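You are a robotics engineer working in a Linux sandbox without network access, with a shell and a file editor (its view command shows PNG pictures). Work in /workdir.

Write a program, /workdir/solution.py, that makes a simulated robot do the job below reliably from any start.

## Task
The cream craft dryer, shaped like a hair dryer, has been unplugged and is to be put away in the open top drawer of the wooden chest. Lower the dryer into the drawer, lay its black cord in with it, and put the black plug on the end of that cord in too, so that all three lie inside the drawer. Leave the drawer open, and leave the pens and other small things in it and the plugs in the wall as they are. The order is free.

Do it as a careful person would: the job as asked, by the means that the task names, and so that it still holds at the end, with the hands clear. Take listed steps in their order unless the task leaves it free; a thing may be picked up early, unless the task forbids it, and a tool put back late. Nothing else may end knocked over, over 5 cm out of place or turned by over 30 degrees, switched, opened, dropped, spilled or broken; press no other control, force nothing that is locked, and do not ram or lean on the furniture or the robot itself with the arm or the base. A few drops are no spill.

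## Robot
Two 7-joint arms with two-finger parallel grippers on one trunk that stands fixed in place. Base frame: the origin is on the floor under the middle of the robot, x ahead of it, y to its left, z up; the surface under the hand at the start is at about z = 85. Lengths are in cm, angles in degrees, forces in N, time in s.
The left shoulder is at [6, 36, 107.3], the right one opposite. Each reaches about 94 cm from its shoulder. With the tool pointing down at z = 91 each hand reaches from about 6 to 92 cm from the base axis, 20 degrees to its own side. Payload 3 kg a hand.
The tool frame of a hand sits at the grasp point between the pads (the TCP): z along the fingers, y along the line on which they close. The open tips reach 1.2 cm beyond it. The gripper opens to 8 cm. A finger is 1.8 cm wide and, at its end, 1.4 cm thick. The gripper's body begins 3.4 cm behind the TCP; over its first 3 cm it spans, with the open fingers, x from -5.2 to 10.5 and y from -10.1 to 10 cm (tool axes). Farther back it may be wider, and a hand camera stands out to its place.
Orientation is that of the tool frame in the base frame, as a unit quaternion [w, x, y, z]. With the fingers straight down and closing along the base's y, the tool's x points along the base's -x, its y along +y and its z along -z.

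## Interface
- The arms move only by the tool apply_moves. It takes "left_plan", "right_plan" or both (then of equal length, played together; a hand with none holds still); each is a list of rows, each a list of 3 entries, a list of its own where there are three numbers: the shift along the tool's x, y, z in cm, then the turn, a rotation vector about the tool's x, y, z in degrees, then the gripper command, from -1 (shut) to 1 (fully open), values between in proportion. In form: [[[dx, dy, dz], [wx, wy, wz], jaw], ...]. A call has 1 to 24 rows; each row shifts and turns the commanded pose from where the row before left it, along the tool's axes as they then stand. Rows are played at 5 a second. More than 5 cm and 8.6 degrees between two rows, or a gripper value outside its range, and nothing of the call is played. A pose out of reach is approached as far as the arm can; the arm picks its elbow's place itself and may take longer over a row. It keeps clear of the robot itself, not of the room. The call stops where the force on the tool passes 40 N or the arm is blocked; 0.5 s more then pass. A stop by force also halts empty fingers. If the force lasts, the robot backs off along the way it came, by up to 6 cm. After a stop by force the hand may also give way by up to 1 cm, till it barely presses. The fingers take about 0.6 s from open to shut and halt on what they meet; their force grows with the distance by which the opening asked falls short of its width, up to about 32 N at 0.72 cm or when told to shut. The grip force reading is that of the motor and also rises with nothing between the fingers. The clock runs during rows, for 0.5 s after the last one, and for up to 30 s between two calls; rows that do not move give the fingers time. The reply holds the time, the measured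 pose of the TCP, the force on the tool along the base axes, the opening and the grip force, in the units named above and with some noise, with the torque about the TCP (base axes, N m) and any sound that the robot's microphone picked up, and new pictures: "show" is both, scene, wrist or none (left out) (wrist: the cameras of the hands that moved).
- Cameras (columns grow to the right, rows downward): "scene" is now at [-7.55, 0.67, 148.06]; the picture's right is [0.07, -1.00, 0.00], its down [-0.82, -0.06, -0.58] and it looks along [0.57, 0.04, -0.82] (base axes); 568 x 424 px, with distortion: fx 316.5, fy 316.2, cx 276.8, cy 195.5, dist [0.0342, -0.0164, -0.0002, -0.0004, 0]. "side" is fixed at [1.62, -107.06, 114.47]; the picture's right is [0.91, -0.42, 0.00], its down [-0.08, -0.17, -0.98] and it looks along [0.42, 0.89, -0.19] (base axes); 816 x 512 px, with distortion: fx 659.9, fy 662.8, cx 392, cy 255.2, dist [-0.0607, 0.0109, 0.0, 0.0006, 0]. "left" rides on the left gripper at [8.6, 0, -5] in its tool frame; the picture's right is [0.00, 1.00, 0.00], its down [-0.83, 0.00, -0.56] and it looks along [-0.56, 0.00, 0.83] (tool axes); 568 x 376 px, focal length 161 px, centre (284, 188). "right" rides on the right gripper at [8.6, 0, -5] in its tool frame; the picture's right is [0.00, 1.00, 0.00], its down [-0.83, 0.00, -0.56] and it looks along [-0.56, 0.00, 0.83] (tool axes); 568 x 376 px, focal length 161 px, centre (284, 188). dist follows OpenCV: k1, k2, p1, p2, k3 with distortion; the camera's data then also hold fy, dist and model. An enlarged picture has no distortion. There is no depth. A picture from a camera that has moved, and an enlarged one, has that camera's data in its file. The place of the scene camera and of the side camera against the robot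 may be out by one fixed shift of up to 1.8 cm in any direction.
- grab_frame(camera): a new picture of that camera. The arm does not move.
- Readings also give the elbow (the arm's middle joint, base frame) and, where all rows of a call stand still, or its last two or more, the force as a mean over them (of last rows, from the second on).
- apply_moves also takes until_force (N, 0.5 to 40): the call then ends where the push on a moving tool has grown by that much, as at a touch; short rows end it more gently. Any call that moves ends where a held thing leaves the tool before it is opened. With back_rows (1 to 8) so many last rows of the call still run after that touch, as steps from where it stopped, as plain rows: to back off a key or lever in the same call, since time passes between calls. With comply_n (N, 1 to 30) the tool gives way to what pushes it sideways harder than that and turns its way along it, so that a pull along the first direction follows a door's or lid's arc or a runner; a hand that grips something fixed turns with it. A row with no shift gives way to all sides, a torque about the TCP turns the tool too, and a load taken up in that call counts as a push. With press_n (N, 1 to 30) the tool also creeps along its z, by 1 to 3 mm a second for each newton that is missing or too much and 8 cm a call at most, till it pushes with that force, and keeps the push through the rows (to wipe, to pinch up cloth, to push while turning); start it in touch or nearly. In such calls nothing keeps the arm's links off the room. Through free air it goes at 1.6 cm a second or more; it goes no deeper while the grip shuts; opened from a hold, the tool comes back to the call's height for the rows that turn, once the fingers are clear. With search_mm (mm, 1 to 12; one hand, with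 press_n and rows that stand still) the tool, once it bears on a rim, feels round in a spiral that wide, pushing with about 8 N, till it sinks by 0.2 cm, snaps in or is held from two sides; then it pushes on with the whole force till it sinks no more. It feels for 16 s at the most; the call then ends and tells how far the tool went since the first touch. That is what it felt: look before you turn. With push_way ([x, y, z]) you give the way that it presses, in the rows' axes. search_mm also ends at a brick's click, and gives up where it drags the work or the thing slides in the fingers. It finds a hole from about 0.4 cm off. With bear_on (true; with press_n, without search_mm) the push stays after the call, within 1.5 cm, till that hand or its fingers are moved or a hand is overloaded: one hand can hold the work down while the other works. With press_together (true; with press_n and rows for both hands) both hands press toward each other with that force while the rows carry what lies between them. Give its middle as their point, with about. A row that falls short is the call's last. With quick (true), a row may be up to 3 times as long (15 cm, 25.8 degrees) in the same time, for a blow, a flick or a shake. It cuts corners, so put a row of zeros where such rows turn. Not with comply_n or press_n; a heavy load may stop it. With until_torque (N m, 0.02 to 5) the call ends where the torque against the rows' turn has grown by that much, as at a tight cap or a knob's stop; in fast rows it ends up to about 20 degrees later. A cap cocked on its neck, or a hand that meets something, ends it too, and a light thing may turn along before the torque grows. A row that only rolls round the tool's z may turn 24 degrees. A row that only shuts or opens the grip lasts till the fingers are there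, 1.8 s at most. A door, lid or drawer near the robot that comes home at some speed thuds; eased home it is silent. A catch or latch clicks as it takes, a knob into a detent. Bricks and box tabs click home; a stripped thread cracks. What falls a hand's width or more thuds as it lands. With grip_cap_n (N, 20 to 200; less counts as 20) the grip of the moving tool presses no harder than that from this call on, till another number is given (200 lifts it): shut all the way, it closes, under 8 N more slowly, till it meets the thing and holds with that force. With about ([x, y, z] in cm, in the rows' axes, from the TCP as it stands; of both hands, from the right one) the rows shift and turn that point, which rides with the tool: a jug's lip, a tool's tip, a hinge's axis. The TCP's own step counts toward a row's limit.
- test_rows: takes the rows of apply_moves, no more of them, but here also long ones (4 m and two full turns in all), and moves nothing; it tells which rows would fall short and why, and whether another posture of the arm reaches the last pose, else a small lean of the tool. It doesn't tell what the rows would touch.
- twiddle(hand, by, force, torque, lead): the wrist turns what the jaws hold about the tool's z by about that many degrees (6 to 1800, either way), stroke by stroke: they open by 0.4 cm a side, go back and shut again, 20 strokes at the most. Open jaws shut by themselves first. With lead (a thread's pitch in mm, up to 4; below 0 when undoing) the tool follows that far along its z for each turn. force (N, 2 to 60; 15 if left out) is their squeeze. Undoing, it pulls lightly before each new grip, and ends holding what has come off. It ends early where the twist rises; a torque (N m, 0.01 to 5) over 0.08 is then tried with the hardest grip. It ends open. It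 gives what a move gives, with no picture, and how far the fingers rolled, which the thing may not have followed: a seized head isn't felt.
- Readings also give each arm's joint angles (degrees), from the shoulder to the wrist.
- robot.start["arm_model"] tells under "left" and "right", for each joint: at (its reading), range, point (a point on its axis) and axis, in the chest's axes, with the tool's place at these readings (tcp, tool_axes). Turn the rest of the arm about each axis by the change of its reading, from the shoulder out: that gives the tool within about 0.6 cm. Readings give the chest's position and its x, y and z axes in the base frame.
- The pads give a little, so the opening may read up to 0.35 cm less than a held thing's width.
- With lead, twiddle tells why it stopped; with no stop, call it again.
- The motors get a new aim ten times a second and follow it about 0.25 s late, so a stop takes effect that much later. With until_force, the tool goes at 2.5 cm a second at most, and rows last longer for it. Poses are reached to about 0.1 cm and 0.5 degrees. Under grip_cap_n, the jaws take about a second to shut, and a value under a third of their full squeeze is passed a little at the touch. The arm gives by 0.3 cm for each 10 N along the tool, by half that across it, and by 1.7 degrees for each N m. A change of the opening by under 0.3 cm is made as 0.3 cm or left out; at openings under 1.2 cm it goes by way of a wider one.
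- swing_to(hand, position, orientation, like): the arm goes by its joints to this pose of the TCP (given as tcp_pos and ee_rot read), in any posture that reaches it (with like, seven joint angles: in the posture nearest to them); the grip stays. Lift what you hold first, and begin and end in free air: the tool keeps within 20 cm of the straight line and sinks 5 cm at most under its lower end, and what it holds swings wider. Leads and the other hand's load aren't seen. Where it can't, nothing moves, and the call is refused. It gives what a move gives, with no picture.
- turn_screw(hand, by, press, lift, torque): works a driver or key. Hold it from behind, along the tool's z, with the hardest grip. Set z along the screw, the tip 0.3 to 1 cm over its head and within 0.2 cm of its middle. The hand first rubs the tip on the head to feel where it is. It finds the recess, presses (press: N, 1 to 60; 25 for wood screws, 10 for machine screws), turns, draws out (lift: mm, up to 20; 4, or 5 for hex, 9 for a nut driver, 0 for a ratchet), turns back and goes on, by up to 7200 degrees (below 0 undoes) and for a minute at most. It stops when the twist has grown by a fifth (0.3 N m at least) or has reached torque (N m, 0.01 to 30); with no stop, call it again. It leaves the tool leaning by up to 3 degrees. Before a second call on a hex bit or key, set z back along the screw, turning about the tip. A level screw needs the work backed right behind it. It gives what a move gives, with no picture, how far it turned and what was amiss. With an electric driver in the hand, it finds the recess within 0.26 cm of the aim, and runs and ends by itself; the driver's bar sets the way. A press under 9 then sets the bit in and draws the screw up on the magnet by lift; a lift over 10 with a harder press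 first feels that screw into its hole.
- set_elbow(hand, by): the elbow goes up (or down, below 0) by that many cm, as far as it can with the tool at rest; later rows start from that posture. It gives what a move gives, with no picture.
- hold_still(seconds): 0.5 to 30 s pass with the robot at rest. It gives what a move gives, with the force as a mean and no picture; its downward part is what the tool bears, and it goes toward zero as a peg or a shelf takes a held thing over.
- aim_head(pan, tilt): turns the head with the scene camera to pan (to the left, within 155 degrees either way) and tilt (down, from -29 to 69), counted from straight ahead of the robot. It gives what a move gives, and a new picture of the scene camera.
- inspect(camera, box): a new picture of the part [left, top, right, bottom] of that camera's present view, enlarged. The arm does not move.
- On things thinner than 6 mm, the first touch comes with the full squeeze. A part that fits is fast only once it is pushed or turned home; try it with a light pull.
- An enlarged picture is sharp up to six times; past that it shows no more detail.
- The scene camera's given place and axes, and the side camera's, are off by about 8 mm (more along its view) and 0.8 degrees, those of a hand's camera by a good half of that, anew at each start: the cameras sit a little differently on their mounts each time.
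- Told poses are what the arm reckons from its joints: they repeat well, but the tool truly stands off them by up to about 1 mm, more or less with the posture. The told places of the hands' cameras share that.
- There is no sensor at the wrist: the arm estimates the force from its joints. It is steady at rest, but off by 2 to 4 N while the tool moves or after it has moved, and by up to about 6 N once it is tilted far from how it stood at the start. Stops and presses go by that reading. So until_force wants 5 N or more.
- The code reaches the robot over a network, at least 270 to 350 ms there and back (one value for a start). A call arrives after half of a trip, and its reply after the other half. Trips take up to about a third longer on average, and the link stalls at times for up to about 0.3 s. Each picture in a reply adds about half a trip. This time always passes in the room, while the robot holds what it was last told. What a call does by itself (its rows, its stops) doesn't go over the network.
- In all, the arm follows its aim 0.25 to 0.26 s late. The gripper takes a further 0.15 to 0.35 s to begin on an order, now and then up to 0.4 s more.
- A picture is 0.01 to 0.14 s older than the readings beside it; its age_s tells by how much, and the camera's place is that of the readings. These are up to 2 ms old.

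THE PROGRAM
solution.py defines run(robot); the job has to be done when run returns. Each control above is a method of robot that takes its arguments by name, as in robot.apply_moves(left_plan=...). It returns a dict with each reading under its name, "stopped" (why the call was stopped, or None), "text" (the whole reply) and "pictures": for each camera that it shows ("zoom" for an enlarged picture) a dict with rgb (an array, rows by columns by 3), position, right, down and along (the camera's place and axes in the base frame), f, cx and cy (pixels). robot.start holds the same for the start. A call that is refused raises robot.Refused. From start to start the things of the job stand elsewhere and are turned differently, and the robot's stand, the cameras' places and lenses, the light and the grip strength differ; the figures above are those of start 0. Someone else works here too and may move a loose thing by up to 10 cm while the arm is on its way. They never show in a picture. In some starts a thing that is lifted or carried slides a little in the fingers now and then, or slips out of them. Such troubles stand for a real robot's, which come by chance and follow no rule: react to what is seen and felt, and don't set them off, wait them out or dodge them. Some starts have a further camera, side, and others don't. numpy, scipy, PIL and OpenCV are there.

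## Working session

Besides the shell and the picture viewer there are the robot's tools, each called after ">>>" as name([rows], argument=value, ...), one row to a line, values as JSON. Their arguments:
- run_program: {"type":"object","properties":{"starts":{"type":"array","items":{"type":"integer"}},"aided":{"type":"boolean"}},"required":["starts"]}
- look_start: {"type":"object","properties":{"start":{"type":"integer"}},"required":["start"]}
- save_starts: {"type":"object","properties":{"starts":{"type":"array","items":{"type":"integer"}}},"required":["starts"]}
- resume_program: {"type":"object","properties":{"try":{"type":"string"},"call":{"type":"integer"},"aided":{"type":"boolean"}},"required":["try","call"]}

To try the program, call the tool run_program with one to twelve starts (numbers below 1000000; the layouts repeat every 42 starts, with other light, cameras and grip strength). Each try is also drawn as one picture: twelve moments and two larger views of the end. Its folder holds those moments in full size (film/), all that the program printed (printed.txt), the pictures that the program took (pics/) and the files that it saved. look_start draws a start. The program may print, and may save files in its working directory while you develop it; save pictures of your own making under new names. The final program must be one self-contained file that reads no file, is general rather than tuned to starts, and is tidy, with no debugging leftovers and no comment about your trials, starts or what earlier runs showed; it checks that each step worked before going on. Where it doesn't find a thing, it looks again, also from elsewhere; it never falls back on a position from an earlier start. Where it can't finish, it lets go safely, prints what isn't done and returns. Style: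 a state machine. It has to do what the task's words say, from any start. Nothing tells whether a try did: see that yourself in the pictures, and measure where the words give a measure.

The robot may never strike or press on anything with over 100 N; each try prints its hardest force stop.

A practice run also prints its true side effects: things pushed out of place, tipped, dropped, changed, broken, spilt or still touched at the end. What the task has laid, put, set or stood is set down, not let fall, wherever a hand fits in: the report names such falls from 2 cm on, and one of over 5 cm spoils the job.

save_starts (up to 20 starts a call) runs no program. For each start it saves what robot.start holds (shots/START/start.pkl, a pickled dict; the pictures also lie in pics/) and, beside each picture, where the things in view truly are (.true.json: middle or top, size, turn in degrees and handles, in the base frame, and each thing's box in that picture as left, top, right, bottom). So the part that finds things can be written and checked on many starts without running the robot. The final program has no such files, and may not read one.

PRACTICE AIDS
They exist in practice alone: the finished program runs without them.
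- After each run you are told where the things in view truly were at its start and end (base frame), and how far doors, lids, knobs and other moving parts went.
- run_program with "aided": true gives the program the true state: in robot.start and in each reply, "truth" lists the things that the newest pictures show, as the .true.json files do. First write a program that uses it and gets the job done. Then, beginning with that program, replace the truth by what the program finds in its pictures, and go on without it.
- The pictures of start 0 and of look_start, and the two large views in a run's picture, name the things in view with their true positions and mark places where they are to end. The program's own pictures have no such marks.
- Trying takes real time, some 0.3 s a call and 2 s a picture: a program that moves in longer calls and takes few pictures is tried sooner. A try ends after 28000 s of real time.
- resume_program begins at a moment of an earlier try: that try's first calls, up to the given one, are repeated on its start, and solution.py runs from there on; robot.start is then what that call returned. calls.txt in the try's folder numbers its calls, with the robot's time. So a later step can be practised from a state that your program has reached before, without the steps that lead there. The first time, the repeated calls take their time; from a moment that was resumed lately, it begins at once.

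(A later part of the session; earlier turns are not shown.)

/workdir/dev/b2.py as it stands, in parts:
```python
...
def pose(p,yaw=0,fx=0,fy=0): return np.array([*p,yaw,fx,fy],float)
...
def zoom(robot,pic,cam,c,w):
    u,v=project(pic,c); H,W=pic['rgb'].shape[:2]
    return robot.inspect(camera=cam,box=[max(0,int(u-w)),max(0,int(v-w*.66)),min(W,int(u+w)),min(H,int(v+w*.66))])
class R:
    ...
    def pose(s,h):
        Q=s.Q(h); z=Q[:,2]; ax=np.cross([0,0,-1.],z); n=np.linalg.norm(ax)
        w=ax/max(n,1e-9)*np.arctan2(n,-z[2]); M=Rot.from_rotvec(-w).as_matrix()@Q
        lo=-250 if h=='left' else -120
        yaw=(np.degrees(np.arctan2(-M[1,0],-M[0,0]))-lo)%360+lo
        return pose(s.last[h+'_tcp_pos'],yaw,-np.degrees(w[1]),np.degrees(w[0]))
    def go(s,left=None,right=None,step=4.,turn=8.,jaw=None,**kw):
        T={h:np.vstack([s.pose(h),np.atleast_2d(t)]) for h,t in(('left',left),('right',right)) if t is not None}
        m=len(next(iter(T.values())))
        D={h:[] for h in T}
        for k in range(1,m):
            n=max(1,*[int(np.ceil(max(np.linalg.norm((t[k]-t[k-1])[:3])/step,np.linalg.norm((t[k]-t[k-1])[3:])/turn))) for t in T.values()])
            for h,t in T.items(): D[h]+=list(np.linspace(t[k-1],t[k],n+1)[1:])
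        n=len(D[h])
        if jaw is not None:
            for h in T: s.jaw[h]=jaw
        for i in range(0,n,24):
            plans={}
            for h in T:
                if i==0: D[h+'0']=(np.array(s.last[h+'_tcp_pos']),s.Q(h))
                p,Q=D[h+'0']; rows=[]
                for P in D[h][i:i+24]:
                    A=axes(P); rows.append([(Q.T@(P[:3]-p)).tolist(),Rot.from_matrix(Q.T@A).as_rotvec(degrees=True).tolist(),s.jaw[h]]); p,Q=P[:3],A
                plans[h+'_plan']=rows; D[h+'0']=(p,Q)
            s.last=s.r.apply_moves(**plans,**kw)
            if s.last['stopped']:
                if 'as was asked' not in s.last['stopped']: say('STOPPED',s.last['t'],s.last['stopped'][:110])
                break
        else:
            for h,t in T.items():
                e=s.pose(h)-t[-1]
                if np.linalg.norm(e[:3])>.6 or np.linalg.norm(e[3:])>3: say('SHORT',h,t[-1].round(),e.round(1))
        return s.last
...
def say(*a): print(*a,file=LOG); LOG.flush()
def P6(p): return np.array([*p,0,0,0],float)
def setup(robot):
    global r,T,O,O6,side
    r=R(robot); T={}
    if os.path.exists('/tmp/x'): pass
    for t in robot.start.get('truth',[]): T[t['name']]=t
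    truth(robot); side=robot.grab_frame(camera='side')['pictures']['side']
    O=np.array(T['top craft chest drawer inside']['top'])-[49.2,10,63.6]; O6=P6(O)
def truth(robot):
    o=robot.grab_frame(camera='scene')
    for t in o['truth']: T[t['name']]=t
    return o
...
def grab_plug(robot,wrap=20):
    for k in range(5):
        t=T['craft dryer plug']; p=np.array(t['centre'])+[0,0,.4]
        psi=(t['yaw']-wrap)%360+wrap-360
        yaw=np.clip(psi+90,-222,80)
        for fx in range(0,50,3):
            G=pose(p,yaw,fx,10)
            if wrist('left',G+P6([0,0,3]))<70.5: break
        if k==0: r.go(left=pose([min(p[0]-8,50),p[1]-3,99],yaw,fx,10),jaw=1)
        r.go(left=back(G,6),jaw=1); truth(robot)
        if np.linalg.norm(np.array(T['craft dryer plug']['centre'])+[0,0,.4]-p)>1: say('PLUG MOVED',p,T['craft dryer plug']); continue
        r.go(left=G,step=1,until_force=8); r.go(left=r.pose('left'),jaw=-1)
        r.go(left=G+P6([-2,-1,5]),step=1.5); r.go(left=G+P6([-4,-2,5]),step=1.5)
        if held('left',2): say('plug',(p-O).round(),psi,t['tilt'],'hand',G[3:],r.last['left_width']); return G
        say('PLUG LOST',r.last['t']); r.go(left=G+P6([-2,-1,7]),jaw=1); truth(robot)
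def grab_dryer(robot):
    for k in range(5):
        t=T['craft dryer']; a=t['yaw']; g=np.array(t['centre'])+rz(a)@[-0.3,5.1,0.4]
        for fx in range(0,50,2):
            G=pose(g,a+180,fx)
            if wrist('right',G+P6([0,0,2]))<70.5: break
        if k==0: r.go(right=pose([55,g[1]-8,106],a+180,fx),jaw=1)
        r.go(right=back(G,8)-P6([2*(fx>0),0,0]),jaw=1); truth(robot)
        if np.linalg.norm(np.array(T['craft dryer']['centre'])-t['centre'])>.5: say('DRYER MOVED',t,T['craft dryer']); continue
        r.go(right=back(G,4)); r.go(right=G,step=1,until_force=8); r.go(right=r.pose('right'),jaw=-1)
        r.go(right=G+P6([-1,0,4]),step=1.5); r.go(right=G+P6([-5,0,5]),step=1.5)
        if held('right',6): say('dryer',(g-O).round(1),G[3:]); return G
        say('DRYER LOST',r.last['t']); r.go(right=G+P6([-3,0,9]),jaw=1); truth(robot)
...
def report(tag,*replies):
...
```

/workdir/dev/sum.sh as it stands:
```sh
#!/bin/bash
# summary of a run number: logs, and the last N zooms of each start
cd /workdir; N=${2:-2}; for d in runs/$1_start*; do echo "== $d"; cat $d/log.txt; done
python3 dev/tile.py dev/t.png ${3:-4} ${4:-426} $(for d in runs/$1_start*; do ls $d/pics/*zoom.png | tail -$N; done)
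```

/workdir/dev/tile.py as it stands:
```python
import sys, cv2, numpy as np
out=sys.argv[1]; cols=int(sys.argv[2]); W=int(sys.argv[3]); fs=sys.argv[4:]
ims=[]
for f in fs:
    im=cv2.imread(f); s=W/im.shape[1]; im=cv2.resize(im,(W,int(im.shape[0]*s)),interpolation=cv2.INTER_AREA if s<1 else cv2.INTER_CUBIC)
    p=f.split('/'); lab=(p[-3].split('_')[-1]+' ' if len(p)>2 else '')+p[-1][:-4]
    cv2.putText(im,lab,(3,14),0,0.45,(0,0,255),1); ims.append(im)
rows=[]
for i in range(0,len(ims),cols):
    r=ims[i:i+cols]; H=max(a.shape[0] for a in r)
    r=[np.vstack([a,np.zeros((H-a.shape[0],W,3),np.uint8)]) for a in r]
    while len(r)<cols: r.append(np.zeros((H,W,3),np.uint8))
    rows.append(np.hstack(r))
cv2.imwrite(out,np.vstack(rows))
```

>>> run_program(starts=[0,1,3,31,38,7], aided=true)

```text
start 0: the program ran to its end; ended at 83 s after 39 calls; force stops 0; side effects: none; picture: runs/013_start0/film.png
truly, at the start (base frame, cm): craft dryer middle [77.5, -15.1, 90.9], turned 0.0 degrees; top craft chest drawer inside top [49.2, 10.0, 63.6], turned -90.0 degrees; craft dryer cord middle [58.2, -11.3, 84.8]; craft dryer plug middle [56.4, 14.1, 87.1], turned 18.0 degrees; light box power button middle [63.8, -24.5, 87.2], slid to -0.0 (shut 0.0, open 0.2); dryer switch middle [73.8, -17.8, 91.5], slid to 0.0 (shut 0.0, open 1.4); light box middle [77.8, -8.0, 86.1], turned -90.0 degrees; rubber stamp middle [65.0, 50.0, 88.9], turned 0.0 degrees; desk lamp middle [80.9, 40.0, 107.8], turned -90.0 degrees; desk lamp switch middle [88.1, 35.3, 87.2], slid to -0.0 (shut 0.0, open 0.2); eraser middle [51.9, -17.1, 64.1], turned -91.0 degrees; desk fan vanes middle [81.1, -59.0, 111.5], turned to 0.0 degrees (shut 0.0, open 180.0); desk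 fan speed dial middle [78.3, -59.0, 89.7], turned to 0.0 degrees (shut 0.0, open 120.0); desk fan middle [85.3, -59.0, 104.9], turned -90.0 degrees; highlighter middle [61.1, -5.3, 64.4], turned -95.0 degrees
truly, at the end (base frame, cm): craft dryer middle [39.8, -2.8, 67.2], turned -153.0 degrees; top craft chest drawer inside top [49.2, 10.0, 63.6], turned -90.0 degrees; craft dryer cord middle [40.7, 29.4, 66.4]; craft dryer plug middle [46.8, 23.3, 65.3], turned 90.0 degrees; light box power button middle [63.8, -24.5, 87.2], slid to -0.0 (shut 0.0, open 0.2); rubber stamp middle [65.0, 50.0, 88.9], turned 0.0 degrees
truly, parts that move: light box power button slides from 0 (shut) to 2 (open) mm: -0 at the start, -0 to -0 on the way, -0 at the end; dryer switch slides from 0 (shut) to 14 (open) mm: 0 at the start, 0 to 0 on the way, 0 at the end; desk lamp switch slides from 0 (shut) to 2 (open) mm: -0 at the start, -0 to -0 on the way, -0 at the end; desk fan vanes turns from 0 (shut) to 180 (open) degrees: 0 at the start, 0 to 0 on the way, 0 at the end; desk fan speed dial turns from 0 (shut) to 120 (open) degrees: 0 at the start, 0 to 0 on the way, 0 at the end; top craft chest drawer slides from 0 (shut) to 393 (open) mm: 300 at the start, 300 to 300 on the way, 300 at the end; middle craft chest drawer slides from 0 (shut) to 393 (open) mm: 0 at the start, 0 to 0 on the way, 0 at the end

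start 1: the program ran to its end; ended at 85 s after 37 calls; force stops 0; side effects: none; picture: runs/013_start1/film.png
truly, at the start (base frame, cm): craft dryer middle [82.5, -5.1, 90.9], turned 0.0 degrees; top craft chest drawer inside top [54.2, 20.0, 63.6], turned -90.0 degrees; craft dryer cord middle [65.6, 4.4, 87.3]; craft dryer plug middle [77.6, 32.4, 86.9], turned 21.0 degrees; light box power button middle [68.8, -14.5, 87.2], slid to -0.0 (shut 0.0, open 0.2); dryer switch middle [78.8, -7.8, 91.5], slid to 0.0 (shut 0.0, open 1.4); light box middle [82.8, 2.0, 86.1], turned -90.0 degrees; desk fan vanes middle [86.1, -49.0, 111.5], turned to 0.0 degrees (shut 0.0, open 180.0); desk fan speed dial middle [83.3, -49.0, 89.7], turned to 0.0 degrees (shut 0.0, open 120.0); desk fan middle [90.3, -49.0, 104.9], turned -90.0 degrees; light box plug middle [108.8, -14.0, 100.0], turned -90.0 degrees; rubber stamp middle [70.0, 60.0, 88.9], turned 0.0 degrees; eraser middle [56.9, -7.1, 64.1], turned -91.0 degrees; light box cord middle [105.0, -9.0, 87.8]
truly, at the end (base frame, cm): craft dryer middle [46.7, 2.7, 67.2], turned -153.0 degrees; top craft chest drawer inside top [54.2, 20.0, 63.6], turned -90.0 degrees; craft dryer cord middle [58.2, 32.8, 64.6]; craft dryer plug middle [49.1, 34.0, 65.5], turned -133.0 degrees; rubber stamp middle [70.0, 60.0, 88.9], turned 0.0 degrees
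truly, parts that move: light box power button slides from 0 (shut) to 2 (open) mm: -0 at the start, -0 to -0 on the way, -0 at the end; dryer switch slides from 0 (shut) to 14 (open) mm: 0 at the start, 0 to 0 on the way, 0 at the end; desk fan vanes turns from 0 (shut) to 180 (open) degrees: 0 at the start, 0 to 0 on the way, 0 at the end; desk fan speed dial turns from 0 (shut) to 120 (open) degrees: 0 at the start, 0 to 0 on the way, 0 at the end; top craft chest drawer slides from 0 (shut) to 393 (open) mm: 300 at the start, 300 to 300 on the way, 300 at the end; desk lamp switch slides from 0 (shut) to 2 (open) mm: -0 at the start, -0 to -0 on the way, -0 at the end; middle craft chest drawer slides from 0 (shut) to 393 (open) mm: 0 at the start, 0 to 0 on the way, 0 at the end

start 3: the program ran to its end; ended at 74 s after 36 calls; force stops 0; side effects: none; picture: runs/013_start3/film.png
truly, at the start (base frame, cm): craft dryer middle [77.5, -10.1, 90.9], turned 0.0 degrees; top craft chest drawer inside top [49.2, 15.0, 63.6], turned -90.0 degrees; craft dryer cord middle [58.2, 4.8, 84.9]; craft dryer plug middle [58.6, 25.4, 87.0], turned 161.0 degrees; light box power button middle [63.8, -19.5, 87.2], slid to -0.0 (shut 0.0, open 0.2); dryer switch middle [73.8, -12.8, 91.5], slid to 0.0 (shut 0.0, open 1.4); rubber stamp middle [65.0, 55.0, 88.9], turned 0.0 degrees; light box middle [77.8, -3.0, 86.1], turned -90.0 degrees; desk lamp middle [80.9, 45.0, 107.8], turned -90.0 degrees; desk lamp switch middle [88.1, 40.3, 87.2], slid to -0.0 (shut 0.0, open 0.2); eraser middle [51.9, -12.1, 64.1], turned -91.0 degrees; highlighter middle [61.1, -0.3, 64.4], turned -95.0 degrees; light box cord middle [100.0, -14.0, 87.8]; light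 box plug middle [103.8, -19.0, 100.0], turned -90.0 degrees; eraser middle [60.8, 47.0, 64.1], turned -61.0 degrees; pencil middle [40.5, 36.2, 63.9], turned -121.0 degrees
truly, at the end (base frame, cm): craft dryer middle [41.4, -2.6, 67.2], turned -145.0 degrees; top craft chest drawer inside top [49.2, 15.0, 63.6], turned -90.0 degrees; craft dryer cord middle [49.6, 18.9, 64.7]; craft dryer plug middle [44.5, 29.3, 65.6], turned -159.0 degrees; light box power button middle [63.8, -19.5, 87.2], slid to -0.0 (shut 0.0, open 0.2); rubber stamp middle [65.0, 55.0, 88.9], turned 0.0 degrees
truly, parts that move: light box power button slides from 0 (shut) to 2 (open) mm: -0 at the start, -0 to -0 on the way, -0 at the end; dryer switch slides from 0 (shut) to 14 (open) mm: 0 at the start, 0 to 0 on the way, -0 at the end; desk lamp switch slides from 0 (shut) to 2 (open) mm: -0 at the start, -0 to -0 on the way, -0 at the end; desk fan vanes turns from 0 (shut) to 180 (open) degrees: 0 at the start, 0 to 0 on the way, 0 at the end; desk fan speed dial turns from 0 (shut) to 120 (open) degrees: 0 at the start, 0 to 0 on the way, 0 at the end; top craft chest drawer slides from 0 (shut) to 393 (open) mm: 300 at the start, 300 to 300 on the way, 300 at the end

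start 31: the program ran to its end; ended at 82 s after 36 calls; force stops 0; side effects: none; picture: runs/013_start31/film.png
truly, at the start (base frame, cm): craft dryer middle [82.5, -10.1, 90.9], turned 0.0 degrees; top craft chest drawer inside top [54.2, 15.0, 63.6], turned -90.0 degrees; craft dryer cord middle [77.3, 8.6, 87.1]; craft dryer plug middle [90.4, 30.8, 87.0], turned -171.0 degrees; light box power button middle [68.8, -19.5, 87.2], slid to -0.0 (shut 0.0, open 0.2); dryer switch middle [78.8, -12.8, 91.5], slid to 0.0 (shut 0.0, open 1.4); rubber stamp middle [70.0, 55.0, 88.9], turned 0.0 degrees; light box middle [82.8, -3.0, 86.1], turned -90.0 degrees; desk lamp middle [85.9, 45.0, 107.8], turned -90.0 degrees; desk lamp switch middle [93.1, 40.3, 87.2], slid to -0.0 (shut 0.0, open 0.2)
truly, at the end (base frame, cm): craft dryer middle [47.2, -2.0, 67.2], turned -163.0 degrees; top craft chest drawer inside top [54.2, 15.0, 63.6], turned -90.0 degrees; craft dryer cord middle [56.1, 20.8, 64.3]; craft dryer plug middle [49.3, 30.6, 65.6], turned -121.0 degrees; rubber stamp middle [70.0, 55.0, 88.9], turned 0.0 degrees; light box power button middle [68.8, -19.5, 87.2], slid to -0.0 (shut 0.0, open 0.2)
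truly, parts that move: light box power button slides from 0 (shut) to 2 (open) mm: -0 at the start, -0 to -0 on the way, -0 at the end; dryer switch slides from 0 (shut) to 14 (open) mm: 0 at the start, 0 to 0 on the way, 0 at the end; desk lamp switch slides from 0 (shut) to 2 (open) mm: -0 at the start, -0 to -0 on the way, -0 at the end; top craft chest drawer slides from 0 (shut) to 393 (open) mm: 300 at the start, 300 to 300 on the way, 300 at the end; middle craft chest drawer slides from 0 (shut) to 393 (open) mm: 0 at the start, 0 to 0 on the way, 0 at the end

start 38: the program ran to its end; ended at 85 s after 39 calls; force stops 0; side effects: none; picture: runs/013_start38/film.png
truly, at the start (base frame, cm): craft dryer middle [77.5, -5.1, 90.9], turned 0.0 degrees; top craft chest drawer inside top [49.2, 20.0, 63.6], turned -90.0 degrees; craft dryer cord middle [68.6, 2.9, 88.9]; craft dryer plug middle [83.6, 30.3, 87.1], turned -20.0 degrees; rubber stamp middle [65.0, 60.0, 88.9], turned 0.0 degrees; desk fan vanes middle [81.1, -49.0, 111.5], turned to 0.0 degrees (shut 0.0, open 180.0); desk lamp middle [80.9, 50.0, 107.8], turned -90.0 degrees; desk fan speed dial middle [78.3, -49.0, 89.7], turned to 0.0 degrees (shut 0.0, open 120.0); paint palette middle [72.8, -81.0, 85.2], turned -85.0 degrees; desk fan middle [85.3, -49.0, 104.9], turned -90.0 degrees
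truly, at the end (base frame, cm): craft dryer middle [64.6, 1.0, 90.2], turned -82.0 degrees; top craft chest drawer inside top [49.2, 20.0, 63.6], turned -90.0 degrees; craft dryer cord middle [42.3, 16.2, 69.2]; craft dryer plug middle [46.4, 35.1, 65.5], turned -141.0 degrees; rubber stamp middle [65.0, 60.0, 88.9], turned 0.0 degrees; light box power button middle [63.8, -14.5, 87.2], slid to -0.0 (shut 0.0, open 0.2)
truly, parts that move: desk fan vanes turns from 0 (shut) to 180 (open) degrees: 0 at the start, 0 to 0 on the way, 0 at the end; desk fan speed dial turns from 0 (shut) to 120 (open) degrees: 0 at the start, 0 to 0 on the way, 0 at the end; light box power button slides from 0 (shut) to 2 (open) mm: -0 at the start, -0 to -0 on the way, -0 at the end; dryer switch slides from 0 (shut) to 14 (open) mm: 0 at the start, 0 to 0 on the way, -0 at the end; top craft chest drawer slides from 0 (shut) to 393 (open) mm: 300 at the start, 300 to 300 on the way, 300 at the end; middle craft chest drawer slides from 0 (shut) to 393 (open) mm: 0 at the start, 0 to 0 on the way, 0 at the end

start 7: the program ran to its end; ended at 120 s after 62 calls; force stops 0; side effects: dryer plug was dropped, not set down; craft dryer plug was let fall 20 cm into its place; picture: runs/013_start7/film.png
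truly, at the start (base frame, cm): craft dryer middle [77.5, -10.1, 90.9], turned 0.0 degrees; top craft chest drawer inside top [49.2, 15.0, 63.6], turned -90.0 degrees; craft dryer cord middle [57.1, 6.8, 84.2]; craft dryer plug middle [56.8, 37.1, 86.6], turned -114.0 degrees; desk lamp middle [80.9, 45.0, 107.8], turned -90.0 degrees; rubber stamp middle [65.0, 55.0, 88.9], turned 0.0 degrees; desk fan vanes middle [81.1, -54.0, 111.5], turned to 0.0 degrees (shut 0.0, open 180.0); desk fan speed dial middle [78.3, -54.0, 89.7], turned to 0.0 degrees (shut 0.0, open 120.0); light box middle [77.8, -3.0, 86.1], turned -90.0 degrees
truly, at the end (base frame, cm): craft dryer middle [41.4, -2.5, 67.2], turned -151.0 degrees; top craft chest drawer inside top [46.9, 15.0, 63.6], turned -90.0 degrees; craft dryer cord middle [48.5, 20.9, 64.4]; craft dryer plug middle [39.8, 39.0, 65.7], turned -88.0 degrees; light box power button middle [63.8, -19.5, 87.2], slid to -0.0 (shut 0.0, open 0.2); rubber stamp middle [65.0, 55.0, 88.9], turned 0.0 degrees
truly, parts that move: desk fan vanes turns from 0 (shut) to 180 (open) degrees: 0 at the start, 0 to 0 on the way, 0 at the end; desk fan speed dial turns from 0 (shut) to 120 (open) degrees: 0 at the start, 0 to 0 on the way, 0 at the end; light box power button slides from 0 (shut) to 2 (open) mm: -0 at the start, -0 to -0 on the way, -0 at the end; dryer switch slides from 0 (shut) to 14 (open) mm: 0 at the start, 0 to 0 on the way, 0 at the end; top craft chest drawer slides from 0 (shut) to 393 (open) mm: 300 at the start, 300 to 322.6 on the way, 322.6 at the end; middle craft chest drawer slides from 0 (shut) to 393 (open) mm: 0 at the start, 0 to 0 on the way, 0 at the end
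```

```bash
cd /workdir; bash dev/sum.sh 013 2 4 426
```

```text
== runs/013_start0
plug [56. 14. 88.] 18.0 3 hand [80.  0. 10.] 3.72
DRYER MOVED {'name': 'craft dryer', 'centre': [77.5, -15.1, 90.9], 'size': [15.0, 17.7, 7.4], 'yaw': 0.0, 'tilt': 0, 'foot_top_z': [87.2, 94.6]} {'name': 'craft dryer', 'centre': [75.5, -14.6, 90.9], 'size': [15.0, 17.7, 7.4], 'yaw': -22.0, 'tilt': 0, 'foot_top_z': [87.2, 94.6]}
dryer [77.1 -9.8 91.3] [158.   0.   0.]
put [ 43.6  22.2  65.9 -90.2   0.    0.2]
end  dryer [39.8 -2.8 67.2] y-153.0 t0; cordtop 70.6;  plug [46.8 23.3 65.3] y90.0 t70; MOVED pencil1 2.0 -24; unseen ['pencil0']
== runs/013_start1
plug [73. 22. 87.] -339.0 29 hand [-222.    0.   10.] 3.74
dryer [ 77.2 -10.   91.3] [180.  18.   0.]
put [ 43.5  22.1  66.  -90.    0.2   0. ]
end  dryer [41.7 -7.3 67.2] y-153.0 t0; cordtop 66.3;  plug [44.1 24.  65.5] y-133.0 t28; unseen ['pencil0']
== runs/013_start3
plug [59. 20. 87.] -199.0 20 hand [-109.    0.   10.] 3.6
dryer [ 77.2 -10.   91.3] [180.   0.   0.]
put [ 43.5  22.1  65.8 -90.   -0.    0.2]
end  dryer [41.4 -7.6 67.2] y-145.0 t0; cordtop 66.3;  plug [44.5 24.3 65.6] y-159.0 t46; unseen ['pencil0']
== runs/013_start31
plug [85. 26. 87.] -171.0 27 hand [-81.  18.  10.] 3.58
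dryer [ 77.2 -10.   91.3] [180.  10.   0.]
put [ 43.6  22.3  66.5 -90.3   0.2   0.8]
end  dryer [42.2 -7.  67.2] y-163.0 t0; cordtop 65.5;  plug [44.3 25.6 65.6] y-121.0 t34; MOVED pencil1 2.6 -18; unseen ['pencil0']
== runs/013_start38
plug [84. 20. 88.] -20.0 2 hand [70.  0. 10.] 3.59
DRYER MOVED {'name': 'craft dryer', 'centre': [77.5, -5.1, 90.9], 'size': [15.0, 17.7, 7.4], 'yaw': 0.0, 'tilt': 0, 'foot_top_z': [87.2, 94.6]} {'name': 'craft dryer', 'centre': [76.3, -5.0, 90.9], 'size': [15.0, 17.7, 7.4], 'yaw': -13.0, 'tilt': 0, 'foot_top_z': [87.2, 94.6]}
dryer [ 77.2 -10.   91.3] [167.   4.   0.]
STOPPED 45.5 stopped in row 4 (right hand): the held thing left the tool; the commanded pose is now the measured one
put [ 43.6  22.2  66.  -90.2  -0.    0. ]
end  dryer [64.6 -9.  90.2] y-82.0 t10; cordtop 86.9;  plug [46.4 25.1 65.5] y-141.0 t27; unseen ['pencil0']
== runs/013_start7
STOPPED 13.9 stopped in row 4 (left hand): the held thing left the tool; the commanded pose is now the measured one
PLUG LOST 15.2
STOPPED 27.5 stopped in row 4 (left hand): the held thing left the tool; the commanded pose is now the measured one
PLUG LOST 28.8
STOPPED 36.1 stopped in row 6 (left hand): the arm was blocked (forearm on something outside); the commanded pose is now th
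plug [40. 30. 67.] -83.0 177 hand [ 7.  0. 10.] 3.56
STOPPED 66.7 stopped in row 3 (right hand): the held thing left the tool; the commanded pose is now the measured one
DRYER LOST 66.7
dryer [ 74.7 -10.7  91.3] [172.   0.   0.]
put [ 43.5  22.8  68.6 -90.2   0.2   0.5]
end  dryer [41.4 -7.5 67.2] y-151.0 t0; cordtop 66.7;  plug [39.8 34.  65.7] y-88.0 t48; MOVED pencil1 5.0 11; unseen ['pencil0']
```

View /workdir/dev/t.png

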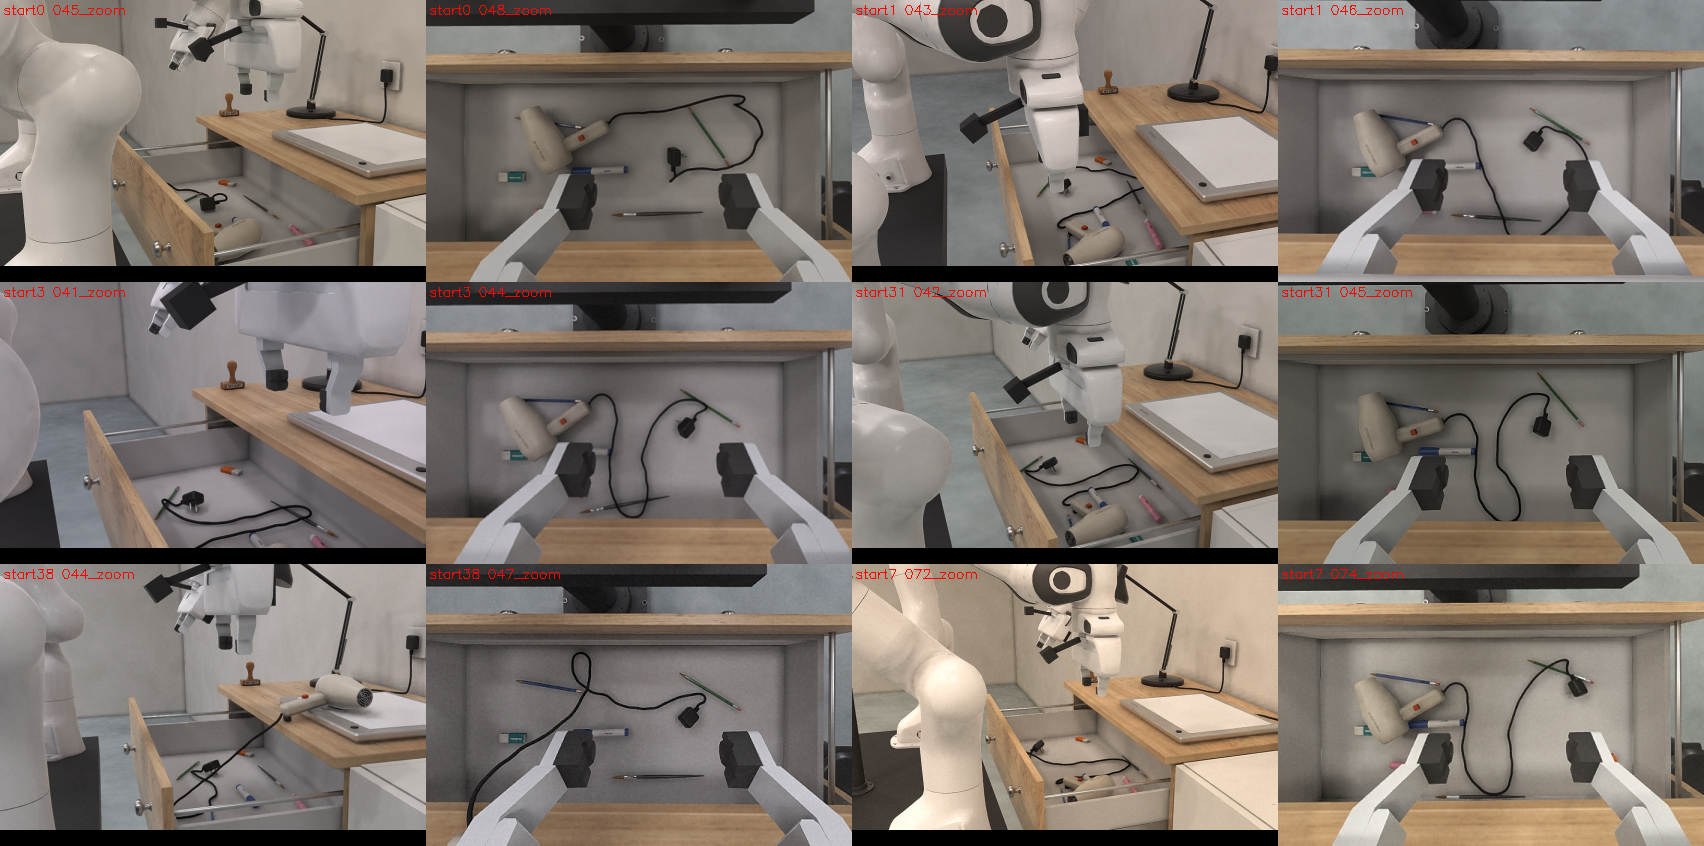

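```bash
cd /workdir; head -32 runs/013_start7/calls.txt | cut -c1-220; ls runs/013_start7/pics runs/013_start7/film | tr '\n' ' '; python3 - <<'E'
import cv2,glob,numpy as np
fs=sorted(glob.glob('runs/013_start7/pics/*scene.png'))[:6]
ims=[cv2.resize(cv2.imread(f)[40:240,80:400],None,fx=1.7,fy=1.7,interpolation=cv2.INTER_CUBIC) for f in fs]
cv2.imwrite('dev/t.png',np.vstack([np.hstack(ims[:3]),np.hstack(ims[3:6])]))
E
```

```text
1 0.2 s grab_frame
2 0.8 s grab_frame
3 3.2 s apply_moves
4 5.0 s apply_moves
5 6.5 s apply_moves
6 6.8 s grab_frame
7 10.6 s apply_moves
8 12.3 s apply_moves
9 13.9 s apply_moves
10 15.2 s apply_moves
11 16.7 s apply_moves
12 17.1 s grab_frame
13 19.6 s apply_moves
14 20.0 s grab_frame
15 23.4 s apply_moves
16 25.6 s apply_moves
17 27.5 s apply_moves
18 28.8 s apply_moves
19 30.3 s apply_moves
20 30.6 s grab_frame
21 32.3 s apply_moves
22 32.6 s grab_frame
23 36.1 s apply_moves
24 37.9 s apply_moves
25 39.6 s apply_moves
26 40.9 s apply_moves
27 46.6 s apply_moves
28 47.9 s apply_moves
29 53.3 s apply_moves
30 56.3 s apply_moves
31 56.7 s grab_frame
32 58.9 s apply_moves
runs/013_start7/film: 00_0s.png 01_7s.png 02_17s.png 03_26s.png 04_33s.png 05_47s.png 06_63s.png 07_69s.png 08_77s.png 09_92s.png 10_114s.png 11_120s.png  runs/013_start7/pics: 000_left.json 000_left.png 000_right.json 000_right.png 000_scene.json 000_scene.png 000_side.json 000_side.png 001_scene.json 001_scene.png 002_side.json 002_side.png 007_scene.json 007_scene.png 014_scene.json 014_scene.png 016_scene.json 016_scene.png 023_scene.json 023_scene.png 025_scene.json 025_scene.png 037_scene.json 037_scene.png 046_scene.json 046_scene.png 048_scene.json 048_scene.png 064_zoom.json 064_zoom.png 072_zoom.json 072_zoom.png 073_left.json 073_left.png 074_zoom.json 074_zoom.png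 076_scene.json 076_scene.png 
```

View /workdir/dev/t.png

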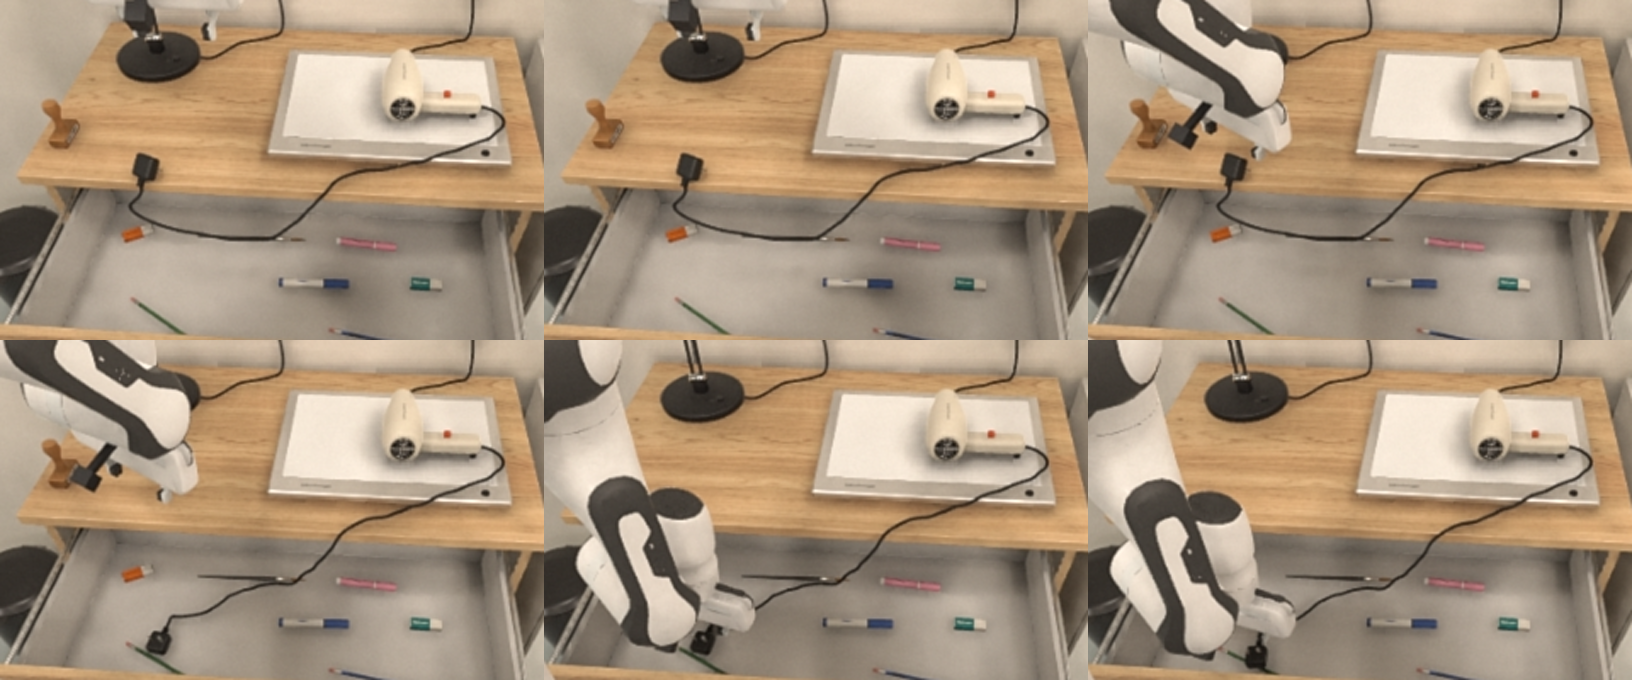

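```bash
cd /workdir; python3 - <<'E'
s=open('dev/b2.py').read()
s=s.replace("""        r.go(left=G+P6([-2,-1,5]),step=1.5); r.go(left=G+P6([-4,-2,5]),step=1.5)
""","""        d=np.clip(O+[66,24,0]-p,-4,4); r.go(left=[G+P6([d[0]*.3,d[1]*.3,1]),G+P6([d[0],d[1],3.5])],step=1.5)
""")
s=s.replace("r.go(left=G+P6([-2,-1,7]),jaw=1)","r.go(left=r.pose('left')+P6([0,0,4]),jaw=1)")
s=s.replace("""                if 'as was asked' not in s.last['stopped']: say('STOPPED',s.last['t'],s.last['stopped'][:110])
""","""                if 'as was asked' not in s.last['stopped']: say('STOPPED',s.last['t'],s.last['stopped'][:70],*[(s.pose(h)-O6).round(1)[:4] for h in T],*[(s.last[h+'_width'],s.last[h+'_finger_force']) for h in T])
""")
s=s.replace("say('DRYER MOVED',t,T['craft dryer'])","say('DRYER MOVED',T['craft dryer']['centre'],T['craft dryer']['yaw'])")
s=s.replace("r.go(right=G+P6([-1,0,4]),step=1.5); r.go(right=G+P6([-5,0,5]),step=1.5)","r.go(right=[G+P6([-1,0,3]),G+P6([-5,0,3.5])],step=1.5)")
open('dev/b2.py','w').write(s)
E
cat > dev/y3.py <<'E'
def run(robot):
    setup(robot)
    def snap(): zoom(robot,side,'side',O+[45,10,88],260)
    def L(x,y,z,a=-90,fx=0): return pose([x,y,z],a,fx)+O6
    r.go(right=pose([45,-35,108]))
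    G=grab_plug(robot,10)
    r.go(left=[L(64,24,91,G[3]),L(64,24,91,70)],step=2.5)
    D=grab_dryer(robot); rest=-max(0,D[4]-14)
    r.go(right=[L(60,-10,95,180),L(52,-12,95,115),L(43,-13,93,50)],left=[L(56,28,95,70),L(44,40,104,70),L(34,50,115,70)],step=2.5)
    r.go(right=[L(43,-13,71,50,rest)],left=[L(33,54,113,70)],step=2.5)
    r.go(right=L(43,-13,66.9,50,rest),step=.5,until_force=6); snap()
    r.go(left=[L(33,56,98,45),L(38,54,90,0),L(43,44,85,-50),L(43.5,36,78,-80),L(43.5,28,69,-80)],step=2.5)
    r.go(left=L(43.5,27,65.2,-80),step=.5,until_force=6); say('put',(r.pose('left')-O6).round(1))
    r.go(left=r.pose('left'),right=r.pose('right'),jaw=1); r.go(left=[r.pose('left')+P6([0,0,25]),L(38,18,105,0,-34)],right=[r.pose('right')+P6([0,0,30]),pose([30,-50,100])]); snap()
    o=r.go(left=r.pose('left'),jaw=-1,show='wrist'); zoom(robot,o['pictures']['left'],'left',O+[44,14,64],170)
    r.go(left=L(30,55,105)); report('end',o,truth(robot))
E
cat dev/b2.py dev/y3.py > solution.py
```

```text
(no output)
```

>>> run_program(starts=[0,1,3,31,38], aided=true)

```text
start 0: the program ran to its end; ended at 85 s after 36 calls; force stops 0; side effects: none; picture: runs/014_start0/film.png
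truly, at the start (base frame, cm): craft dryer middle [77.5, -15.1, 90.9], turned 0.0 degrees; top craft chest drawer inside top [49.2, 10.0, 63.6], turned -90.0 degrees; craft dryer cord middle [58.2, -11.3, 84.8]; craft dryer plug middle [56.4, 14.1, 87.1], turned 18.0 degrees; light box power button middle [63.8, -24.5, 87.2], slid to -0.0 (shut 0.0, open 0.2); dryer switch middle [73.8, -17.8, 91.5], slid to 0.0 (shut 0.0, open 1.4); light box middle [77.8, -8.0, 86.1], turned -90.0 degrees; rubber stamp middle [65.0, 50.0, 88.9], turned 0.0 degrees; desk lamp middle [80.9, 40.0, 107.8], turned -90.0 degrees; desk lamp switch middle [88.1, 35.3, 87.2], slid to -0.0 (shut 0.0, open 0.2); eraser middle [51.9, -17.1, 64.1], turned -91.0 degrees; desk fan vanes middle [81.1, -59.0, 111.5], turned to 0.0 degrees (shut 0.0, open 180.0); desk fan speed dial middle [78.3, -59.0, 89.7], turned to 0.0 degrees (shut 0.0, open 120.0); desk fan middle [85.3, -59.0, 104.9], turned -90.0 degrees; highlighter middle [61.1, -5.3, 64.4], turned -95.0 degrees
truly, at the end (base frame, cm): craft dryer middle [38.7, -10.8, 67.2], turned -120.0 degrees; top craft chest drawer inside top [49.2, 10.0, 63.6], turned -90.0 degrees; craft dryer cord middle [38.3, 21.0, 67.3]; craft dryer plug middle [44.7, 27.9, 65.3], turned 173.0 degrees; rubber stamp middle [65.0, 50.0, 88.9], turned 0.0 degrees; light box power button middle [63.8, -24.5, 87.2], slid to -0.0 (shut 0.0, open 0.2)
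truly, parts that move: light box power button slides from 0 (shut) to 2 (open) mm: -0 at the start, -0 to -0 on the way, -0 at the end; dryer switch slides from 0 (shut) to 14 (open) mm: 0 at the start, 0 to 0 on the way, 0 at the end; desk lamp switch slides from 0 (shut) to 2 (open) mm: -0 at the start, -0 to -0 on the way, -0 at the end; desk fan vanes turns from 0 (shut) to 180 (open) degrees: 0 at the start, 0 to 0 on the way, 0 at the end; desk fan speed dial turns from 0 (shut) to 120 (open) degrees: 0 at the start, 0 to 0 on the way, 0 at the end; top craft chest drawer slides from 0 (shut) to 393 (open) mm: 300 at the start, 300 to 300 on the way, 300 at the end; middle craft chest drawer slides from 0 (shut) to 393 (open) mm: 0 at the start, 0 to 0 on the way, 0 at the end

start 1: the program ran to its end; ended at 82 s after 33 calls; force stops 0; side effects: none; picture: runs/014_start1/film.png
truly, at the start (base frame, cm): craft dryer middle [82.5, -5.1, 90.9], turned 0.0 degrees; top craft chest drawer inside top [54.2, 20.0, 63.6], turned -90.0 degrees; craft dryer cord middle [65.6, 4.4, 87.3]; craft dryer plug middle [77.6, 32.4, 86.9], turned 21.0 degrees; light box power button middle [68.8, -14.5, 87.2], slid to -0.0 (shut 0.0, open 0.2); dryer switch middle [78.8, -7.8, 91.5], slid to 0.0 (shut 0.0, open 1.4); light box middle [82.8, 2.0, 86.1], turned -90.0 degrees; desk fan vanes middle [86.1, -49.0, 111.5], turned to 0.0 degrees (shut 0.0, open 180.0); desk fan speed dial middle [83.3, -49.0, 89.7], turned to 0.0 degrees (shut 0.0, open 120.0); desk fan middle [90.3, -49.0, 104.9], turned -90.0 degrees; light box plug middle [108.8, -14.0, 100.0], turned -90.0 degrees; rubber stamp middle [70.0, 60.0, 88.9], turned 0.0 degrees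; eraser middle [56.9, -7.1, 64.1], turned -91.0 degrees; light box cord middle [105.0, -9.0, 87.8]
truly, at the end (base frame, cm): craft dryer middle [44.2, 0.6, 67.2], turned -126.0 degrees; top craft chest drawer inside top [54.2, 20.0, 63.6], turned -90.0 degrees; craft dryer cord middle [49.5, 36.0, 65.8]; craft dryer plug middle [49.1, 42.3, 65.5], turned -173.0 degrees; rubber stamp middle [70.0, 60.0, 88.9], turned 0.0 degrees
truly, parts that move: light box power button slides from 0 (shut) to 2 (open) mm: -0 at the start, -0 to -0 on the way, -0 at the end; dryer switch slides from 0 (shut) to 14 (open) mm: 0 at the start, 0 to 0 on the way, 0 at the end; desk fan vanes turns from 0 (shut) to 180 (open) degrees: 0 at the start, 0 to 0 on the way, 0 at the end; desk fan speed dial turns from 0 (shut) to 120 (open) degrees: 0 at the start, 0 to 0 on the way, 0 at the end; top craft chest drawer slides from 0 (shut) to 393 (open) mm: 300 at the start, 300 to 300 on the way, 300 at the end; desk lamp switch slides from 0 (shut) to 2 (open) mm: -0 at the start, -0 to -0 on the way, -0 at the end; middle craft chest drawer slides from 0 (shut) to 393 (open) mm: 0 at the start, 0 to 0 on the way, 0 at the end

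start 3: the program ran to its end; ended at 85 s after 40 calls; force stops 0; side effects: none; picture: runs/014_start3/film.png
truly, at the start (base frame, cm): craft dryer middle [77.5, -10.1, 90.9], turned 0.0 degrees; top craft chest drawer inside top [49.2, 15.0, 63.6], turned -90.0 degrees; craft dryer cord middle [58.2, 4.8, 84.9]; craft dryer plug middle [58.6, 25.4, 87.0], turned 161.0 degrees; light box power button middle [63.8, -19.5, 87.2], slid to -0.0 (shut 0.0, open 0.2); dryer switch middle [73.8, -12.8, 91.5], slid to 0.0 (shut 0.0, open 1.4); rubber stamp middle [65.0, 55.0, 88.9], turned 0.0 degrees; light box middle [77.8, -3.0, 86.1], turned -90.0 degrees; desk lamp middle [80.9, 45.0, 107.8], turned -90.0 degrees; desk lamp switch middle [88.1, 40.3, 87.2], slid to -0.0 (shut 0.0, open 0.2); eraser middle [51.9, -12.1, 64.1], turned -91.0 degrees; highlighter middle [61.1, -0.3, 64.4], turned -95.0 degrees; light box cord middle [100.0, -14.0, 87.8]; light box plug middle [103.8, -19.0, 100.0], turned -90.0 degrees; eraser middle [60.8, 47.0, 64.1], turned -61.0 degrees; pencil middle [40.5, 36.2, 63.9], turned -121.0 degrees
truly, at the end (base frame, cm): craft dryer middle [38.6, -5.5, 67.2], turned -123.0 degrees; top craft chest drawer inside top [49.2, 15.0, 63.6], turned -90.0 degrees; craft dryer cord middle [36.9, 32.6, 64.3]; craft dryer plug middle [44.5, 33.7, 65.5], turned 176.0 degrees; rubber stamp middle [65.0, 55.0, 88.9], turned 0.0 degrees
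truly, parts that move: light box power button slides from 0 (shut) to 2 (open) mm: -0 at the start, -0 to -0 on the way, -0 at the end; dryer switch slides from 0 (shut) to 14 (open) mm: 0 at the start, 0 to 0 on the way, 0 at the end; desk lamp switch slides from 0 (shut) to 2 (open) mm: -0 at the start, -0 to -0 on the way, -0 at the end; desk fan vanes turns from 0 (shut) to 180 (open) degrees: 0 at the start, 0 to 0 on the way, 0 at the end; desk fan speed dial turns from 0 (shut) to 120 (open) degrees: 0 at the start, 0 to 0 on the way, 0 at the end; top craft chest drawer slides from 0 (shut) to 393 (open) mm: 300 at the start, 300 to 300 on the way, 300 at the end

start 31: the program ran to its end; ended at 76 s after 32 calls; force stops 0; side effects: none; picture: runs/014_start31/film.png
truly, at the start (base frame, cm): craft dryer middle [82.5, -10.1, 90.9], turned 0.0 degrees; top craft chest drawer inside top [54.2, 15.0, 63.6], turned -90.0 degrees; craft dryer cord middle [77.3, 8.6, 87.1]; craft dryer plug middle [90.4, 30.8, 87.0], turned -171.0 degrees; light box power button middle [68.8, -19.5, 87.2], slid to -0.0 (shut 0.0, open 0.2); dryer switch middle [78.8, -12.8, 91.5], slid to 0.0 (shut 0.0, open 1.4); rubber stamp middle [70.0, 55.0, 88.9], turned 0.0 degrees; light box middle [82.8, -3.0, 86.1], turned -90.0 degrees; desk lamp middle [85.9, 45.0, 107.8], turned -90.0 degrees; desk lamp switch middle [93.1, 40.3, 87.2], slid to -0.0 (shut 0.0, open 0.2)
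truly, at the end (base frame, cm): craft dryer middle [44.3, -4.8, 67.2], turned -120.0 degrees; top craft chest drawer inside top [54.2, 15.0, 63.6], turned -90.0 degrees; craft dryer cord middle [42.6, 30.6, 64.5]; craft dryer plug middle [49.3, 32.8, 65.5], turned -179.0 degrees; rubber stamp middle [70.0, 55.0, 88.9], turned 0.0 degrees
truly, parts that move: light box power button slides from 0 (shut) to 2 (open) mm: -0 at the start, -0 to -0 on the way, -0 at the end; dryer switch slides from 0 (shut) to 14 (open) mm: 0 at the start, 0 to 0 on the way, 0 at the end; desk lamp switch slides from 0 (shut) to 2 (open) mm: -0 at the start, -0 to -0 on the way, -0 at the end; top craft chest drawer slides from 0 (shut) to 393 (open) mm: 300 at the start, 300 to 300 on the way, 300 at the end; middle craft chest drawer slides from 0 (shut) to 393 (open) mm: 0 at the start, 0 to 0 on the way, 0 at the end

start 38: the program ran to its end; ended at 69 s after 32 calls; force stops 1, the hardest at 54 N; side effects: none; picture: runs/014_start38/film.png
truly, at the start (base frame, cm): craft dryer middle [77.5, -5.1, 90.9], turned 0.0 degrees; top craft chest drawer inside top [49.2, 20.0, 63.6], turned -90.0 degrees; craft dryer cord middle [68.6, 2.9, 88.9]; craft dryer plug middle [83.6, 30.3, 87.1], turned -20.0 degrees; rubber stamp middle [65.0, 60.0, 88.9], turned 0.0 degrees; desk fan vanes middle [81.1, -49.0, 111.5], turned to 0.0 degrees (shut 0.0, open 180.0); desk lamp middle [80.9, 50.0, 107.8], turned -90.0 degrees; desk fan speed dial middle [78.3, -49.0, 89.7], turned to 0.0 degrees (shut 0.0, open 120.0); paint palette middle [72.8, -81.0, 85.2], turned -85.0 degrees; desk fan middle [85.3, -49.0, 104.9], turned -90.0 degrees
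truly, at the end (base frame, cm): craft dryer middle [65.0, -1.6, 90.2], turned -80.0 degrees; top craft chest drawer inside top [49.2, 20.0, 63.6], turned -90.0 degrees; craft dryer cord middle [40.7, 15.8, 70.8]; craft dryer plug middle [44.8, 41.9, 65.6], turned -79.0 degrees; rubber stamp middle [65.0, 60.0, 88.9], turned 0.0 degrees
truly, parts that move: desk fan vanes turns from 0 (shut) to 180 (open) degrees: 0 at the start, 0 to 0 on the way, 0 at the end; desk fan speed dial turns from 0 (shut) to 120 (open) degrees: 0 at the start, 0 to 0 on the way, 0 at the end; light box power button slides from 0 (shut) to 2 (open) mm: -0 at the start, -0 to -0 on the way, -0 at the end; dryer switch slides from 0 (shut) to 14 (open) mm: 0 at the start, 0 to 0 on the way, -0 at the end; top craft chest drawer slides from 0 (shut) to 393 (open) mm: 300 at the start, 300 to 300 on the way, 300 at the end
```

```bash
cd /workdir; bash dev/sum.sh 014 3 6 300
```

```text
== runs/014_start0
plug [56. 14. 88.] -342.0 3 hand [-222.    0.   10.] 3.91
DRYER MOVED [74.1, -13.2, 90.9] -51.0
dryer [77.9 -9.8 91.3] [129.   0.   0.]
put [ 43.6  27.2  65.9 -79.8  -0.3  -0.2]
end  dryer [ 38.7 -10.8  67.2] y-120.0 t0; cordtop 72.6;  plug [44.7 27.9 65.3] y173.0 t52; MOVED pencil1 3.3 0; unseen ['pencil0']
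== runs/014_start1
plug [73. 22. 87.] -339.0 29 hand [-222.    0.   10.] 3.71
dryer [ 77.2 -10.   91.3] [180.  18.   0.]
put [ 43.6  27.2  66.1 -79.9  -0.1   0.1]
end  dryer [39.2 -9.4 67.2] y-126.0 t0; cordtop 71.0;  plug [44.1 32.3 65.5] y-173.0 t90; unseen ['pencil0']
== runs/014_start3
plug [59. 20. 87.] -199.0 20 hand [-109.    0.   10.] 3.56
STOPPED 39.2 stopped in row 6 (right hand): the held thing left the tool; the comma [ 72.3  -9.7  95.8 180.1] (0.0, 27.0)
DRYER LOST 39.2
dryer [74.7 -9.6 91.3] [180.   0.   0.]
put [ 43.6  27.7  68.  -80.   -0.1   0.2]
end  dryer [ 38.6 -10.5  67.2] y-123.0 t0; cordtop 65.9;  plug [44.5 28.7 65.5] y176.0 t25; MOVED pencil1 3.2 -3; unseen ['pencil0']
== runs/014_start31
plug [85. 26. 87.] -171.0 27 hand [-81.  18.  10.] 3.58
dryer [ 77.2 -10.   91.3] [180.  10.   0.]
put [ 43.6  27.3  66.8 -80.2   0.1   0.5]
end  dryer [39.3 -9.8 67.2] y-120.0 t0; cordtop 67.0;  plug [44.3 27.8 65.5] y-179.0 t24; MOVED pencil1 0.8 -2; unseen ['pencil0']
== runs/014_start38
plug [84. 20. 88.] -20.0 2 hand [70.  0. 10.] 3.59
dryer [ 77.2 -10.   91.3] [180.   4.   0.]
STOPPED 37.0 stopped in row 4 (right hand): the held thing left the tool; the comma [59.2 26.4 93.6 69.8] [ 64.9  -9.9  95.6 180. ] (3.56, 38.1) (2.33, 12.0)
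STOPPED 38.4 stopped in row 3 (right hand): the force on the tool passed its limit  [56.6 29.  95.4 69.8] [ 62.9  -9.6  95.6 167.4] (3.56, 37.9) (0.0, 29.1)
put [ 43.6  27.2  66.  -79.9   0.2   0. ]
end  dryer [ 65.  -11.6  90.2] y-80.0 t10; cordtop 86.9;  plug [44.8 31.9 65.6] y-79.0 t55; MOVED pencil1 1.2 1; unseen ['pencil0']
```

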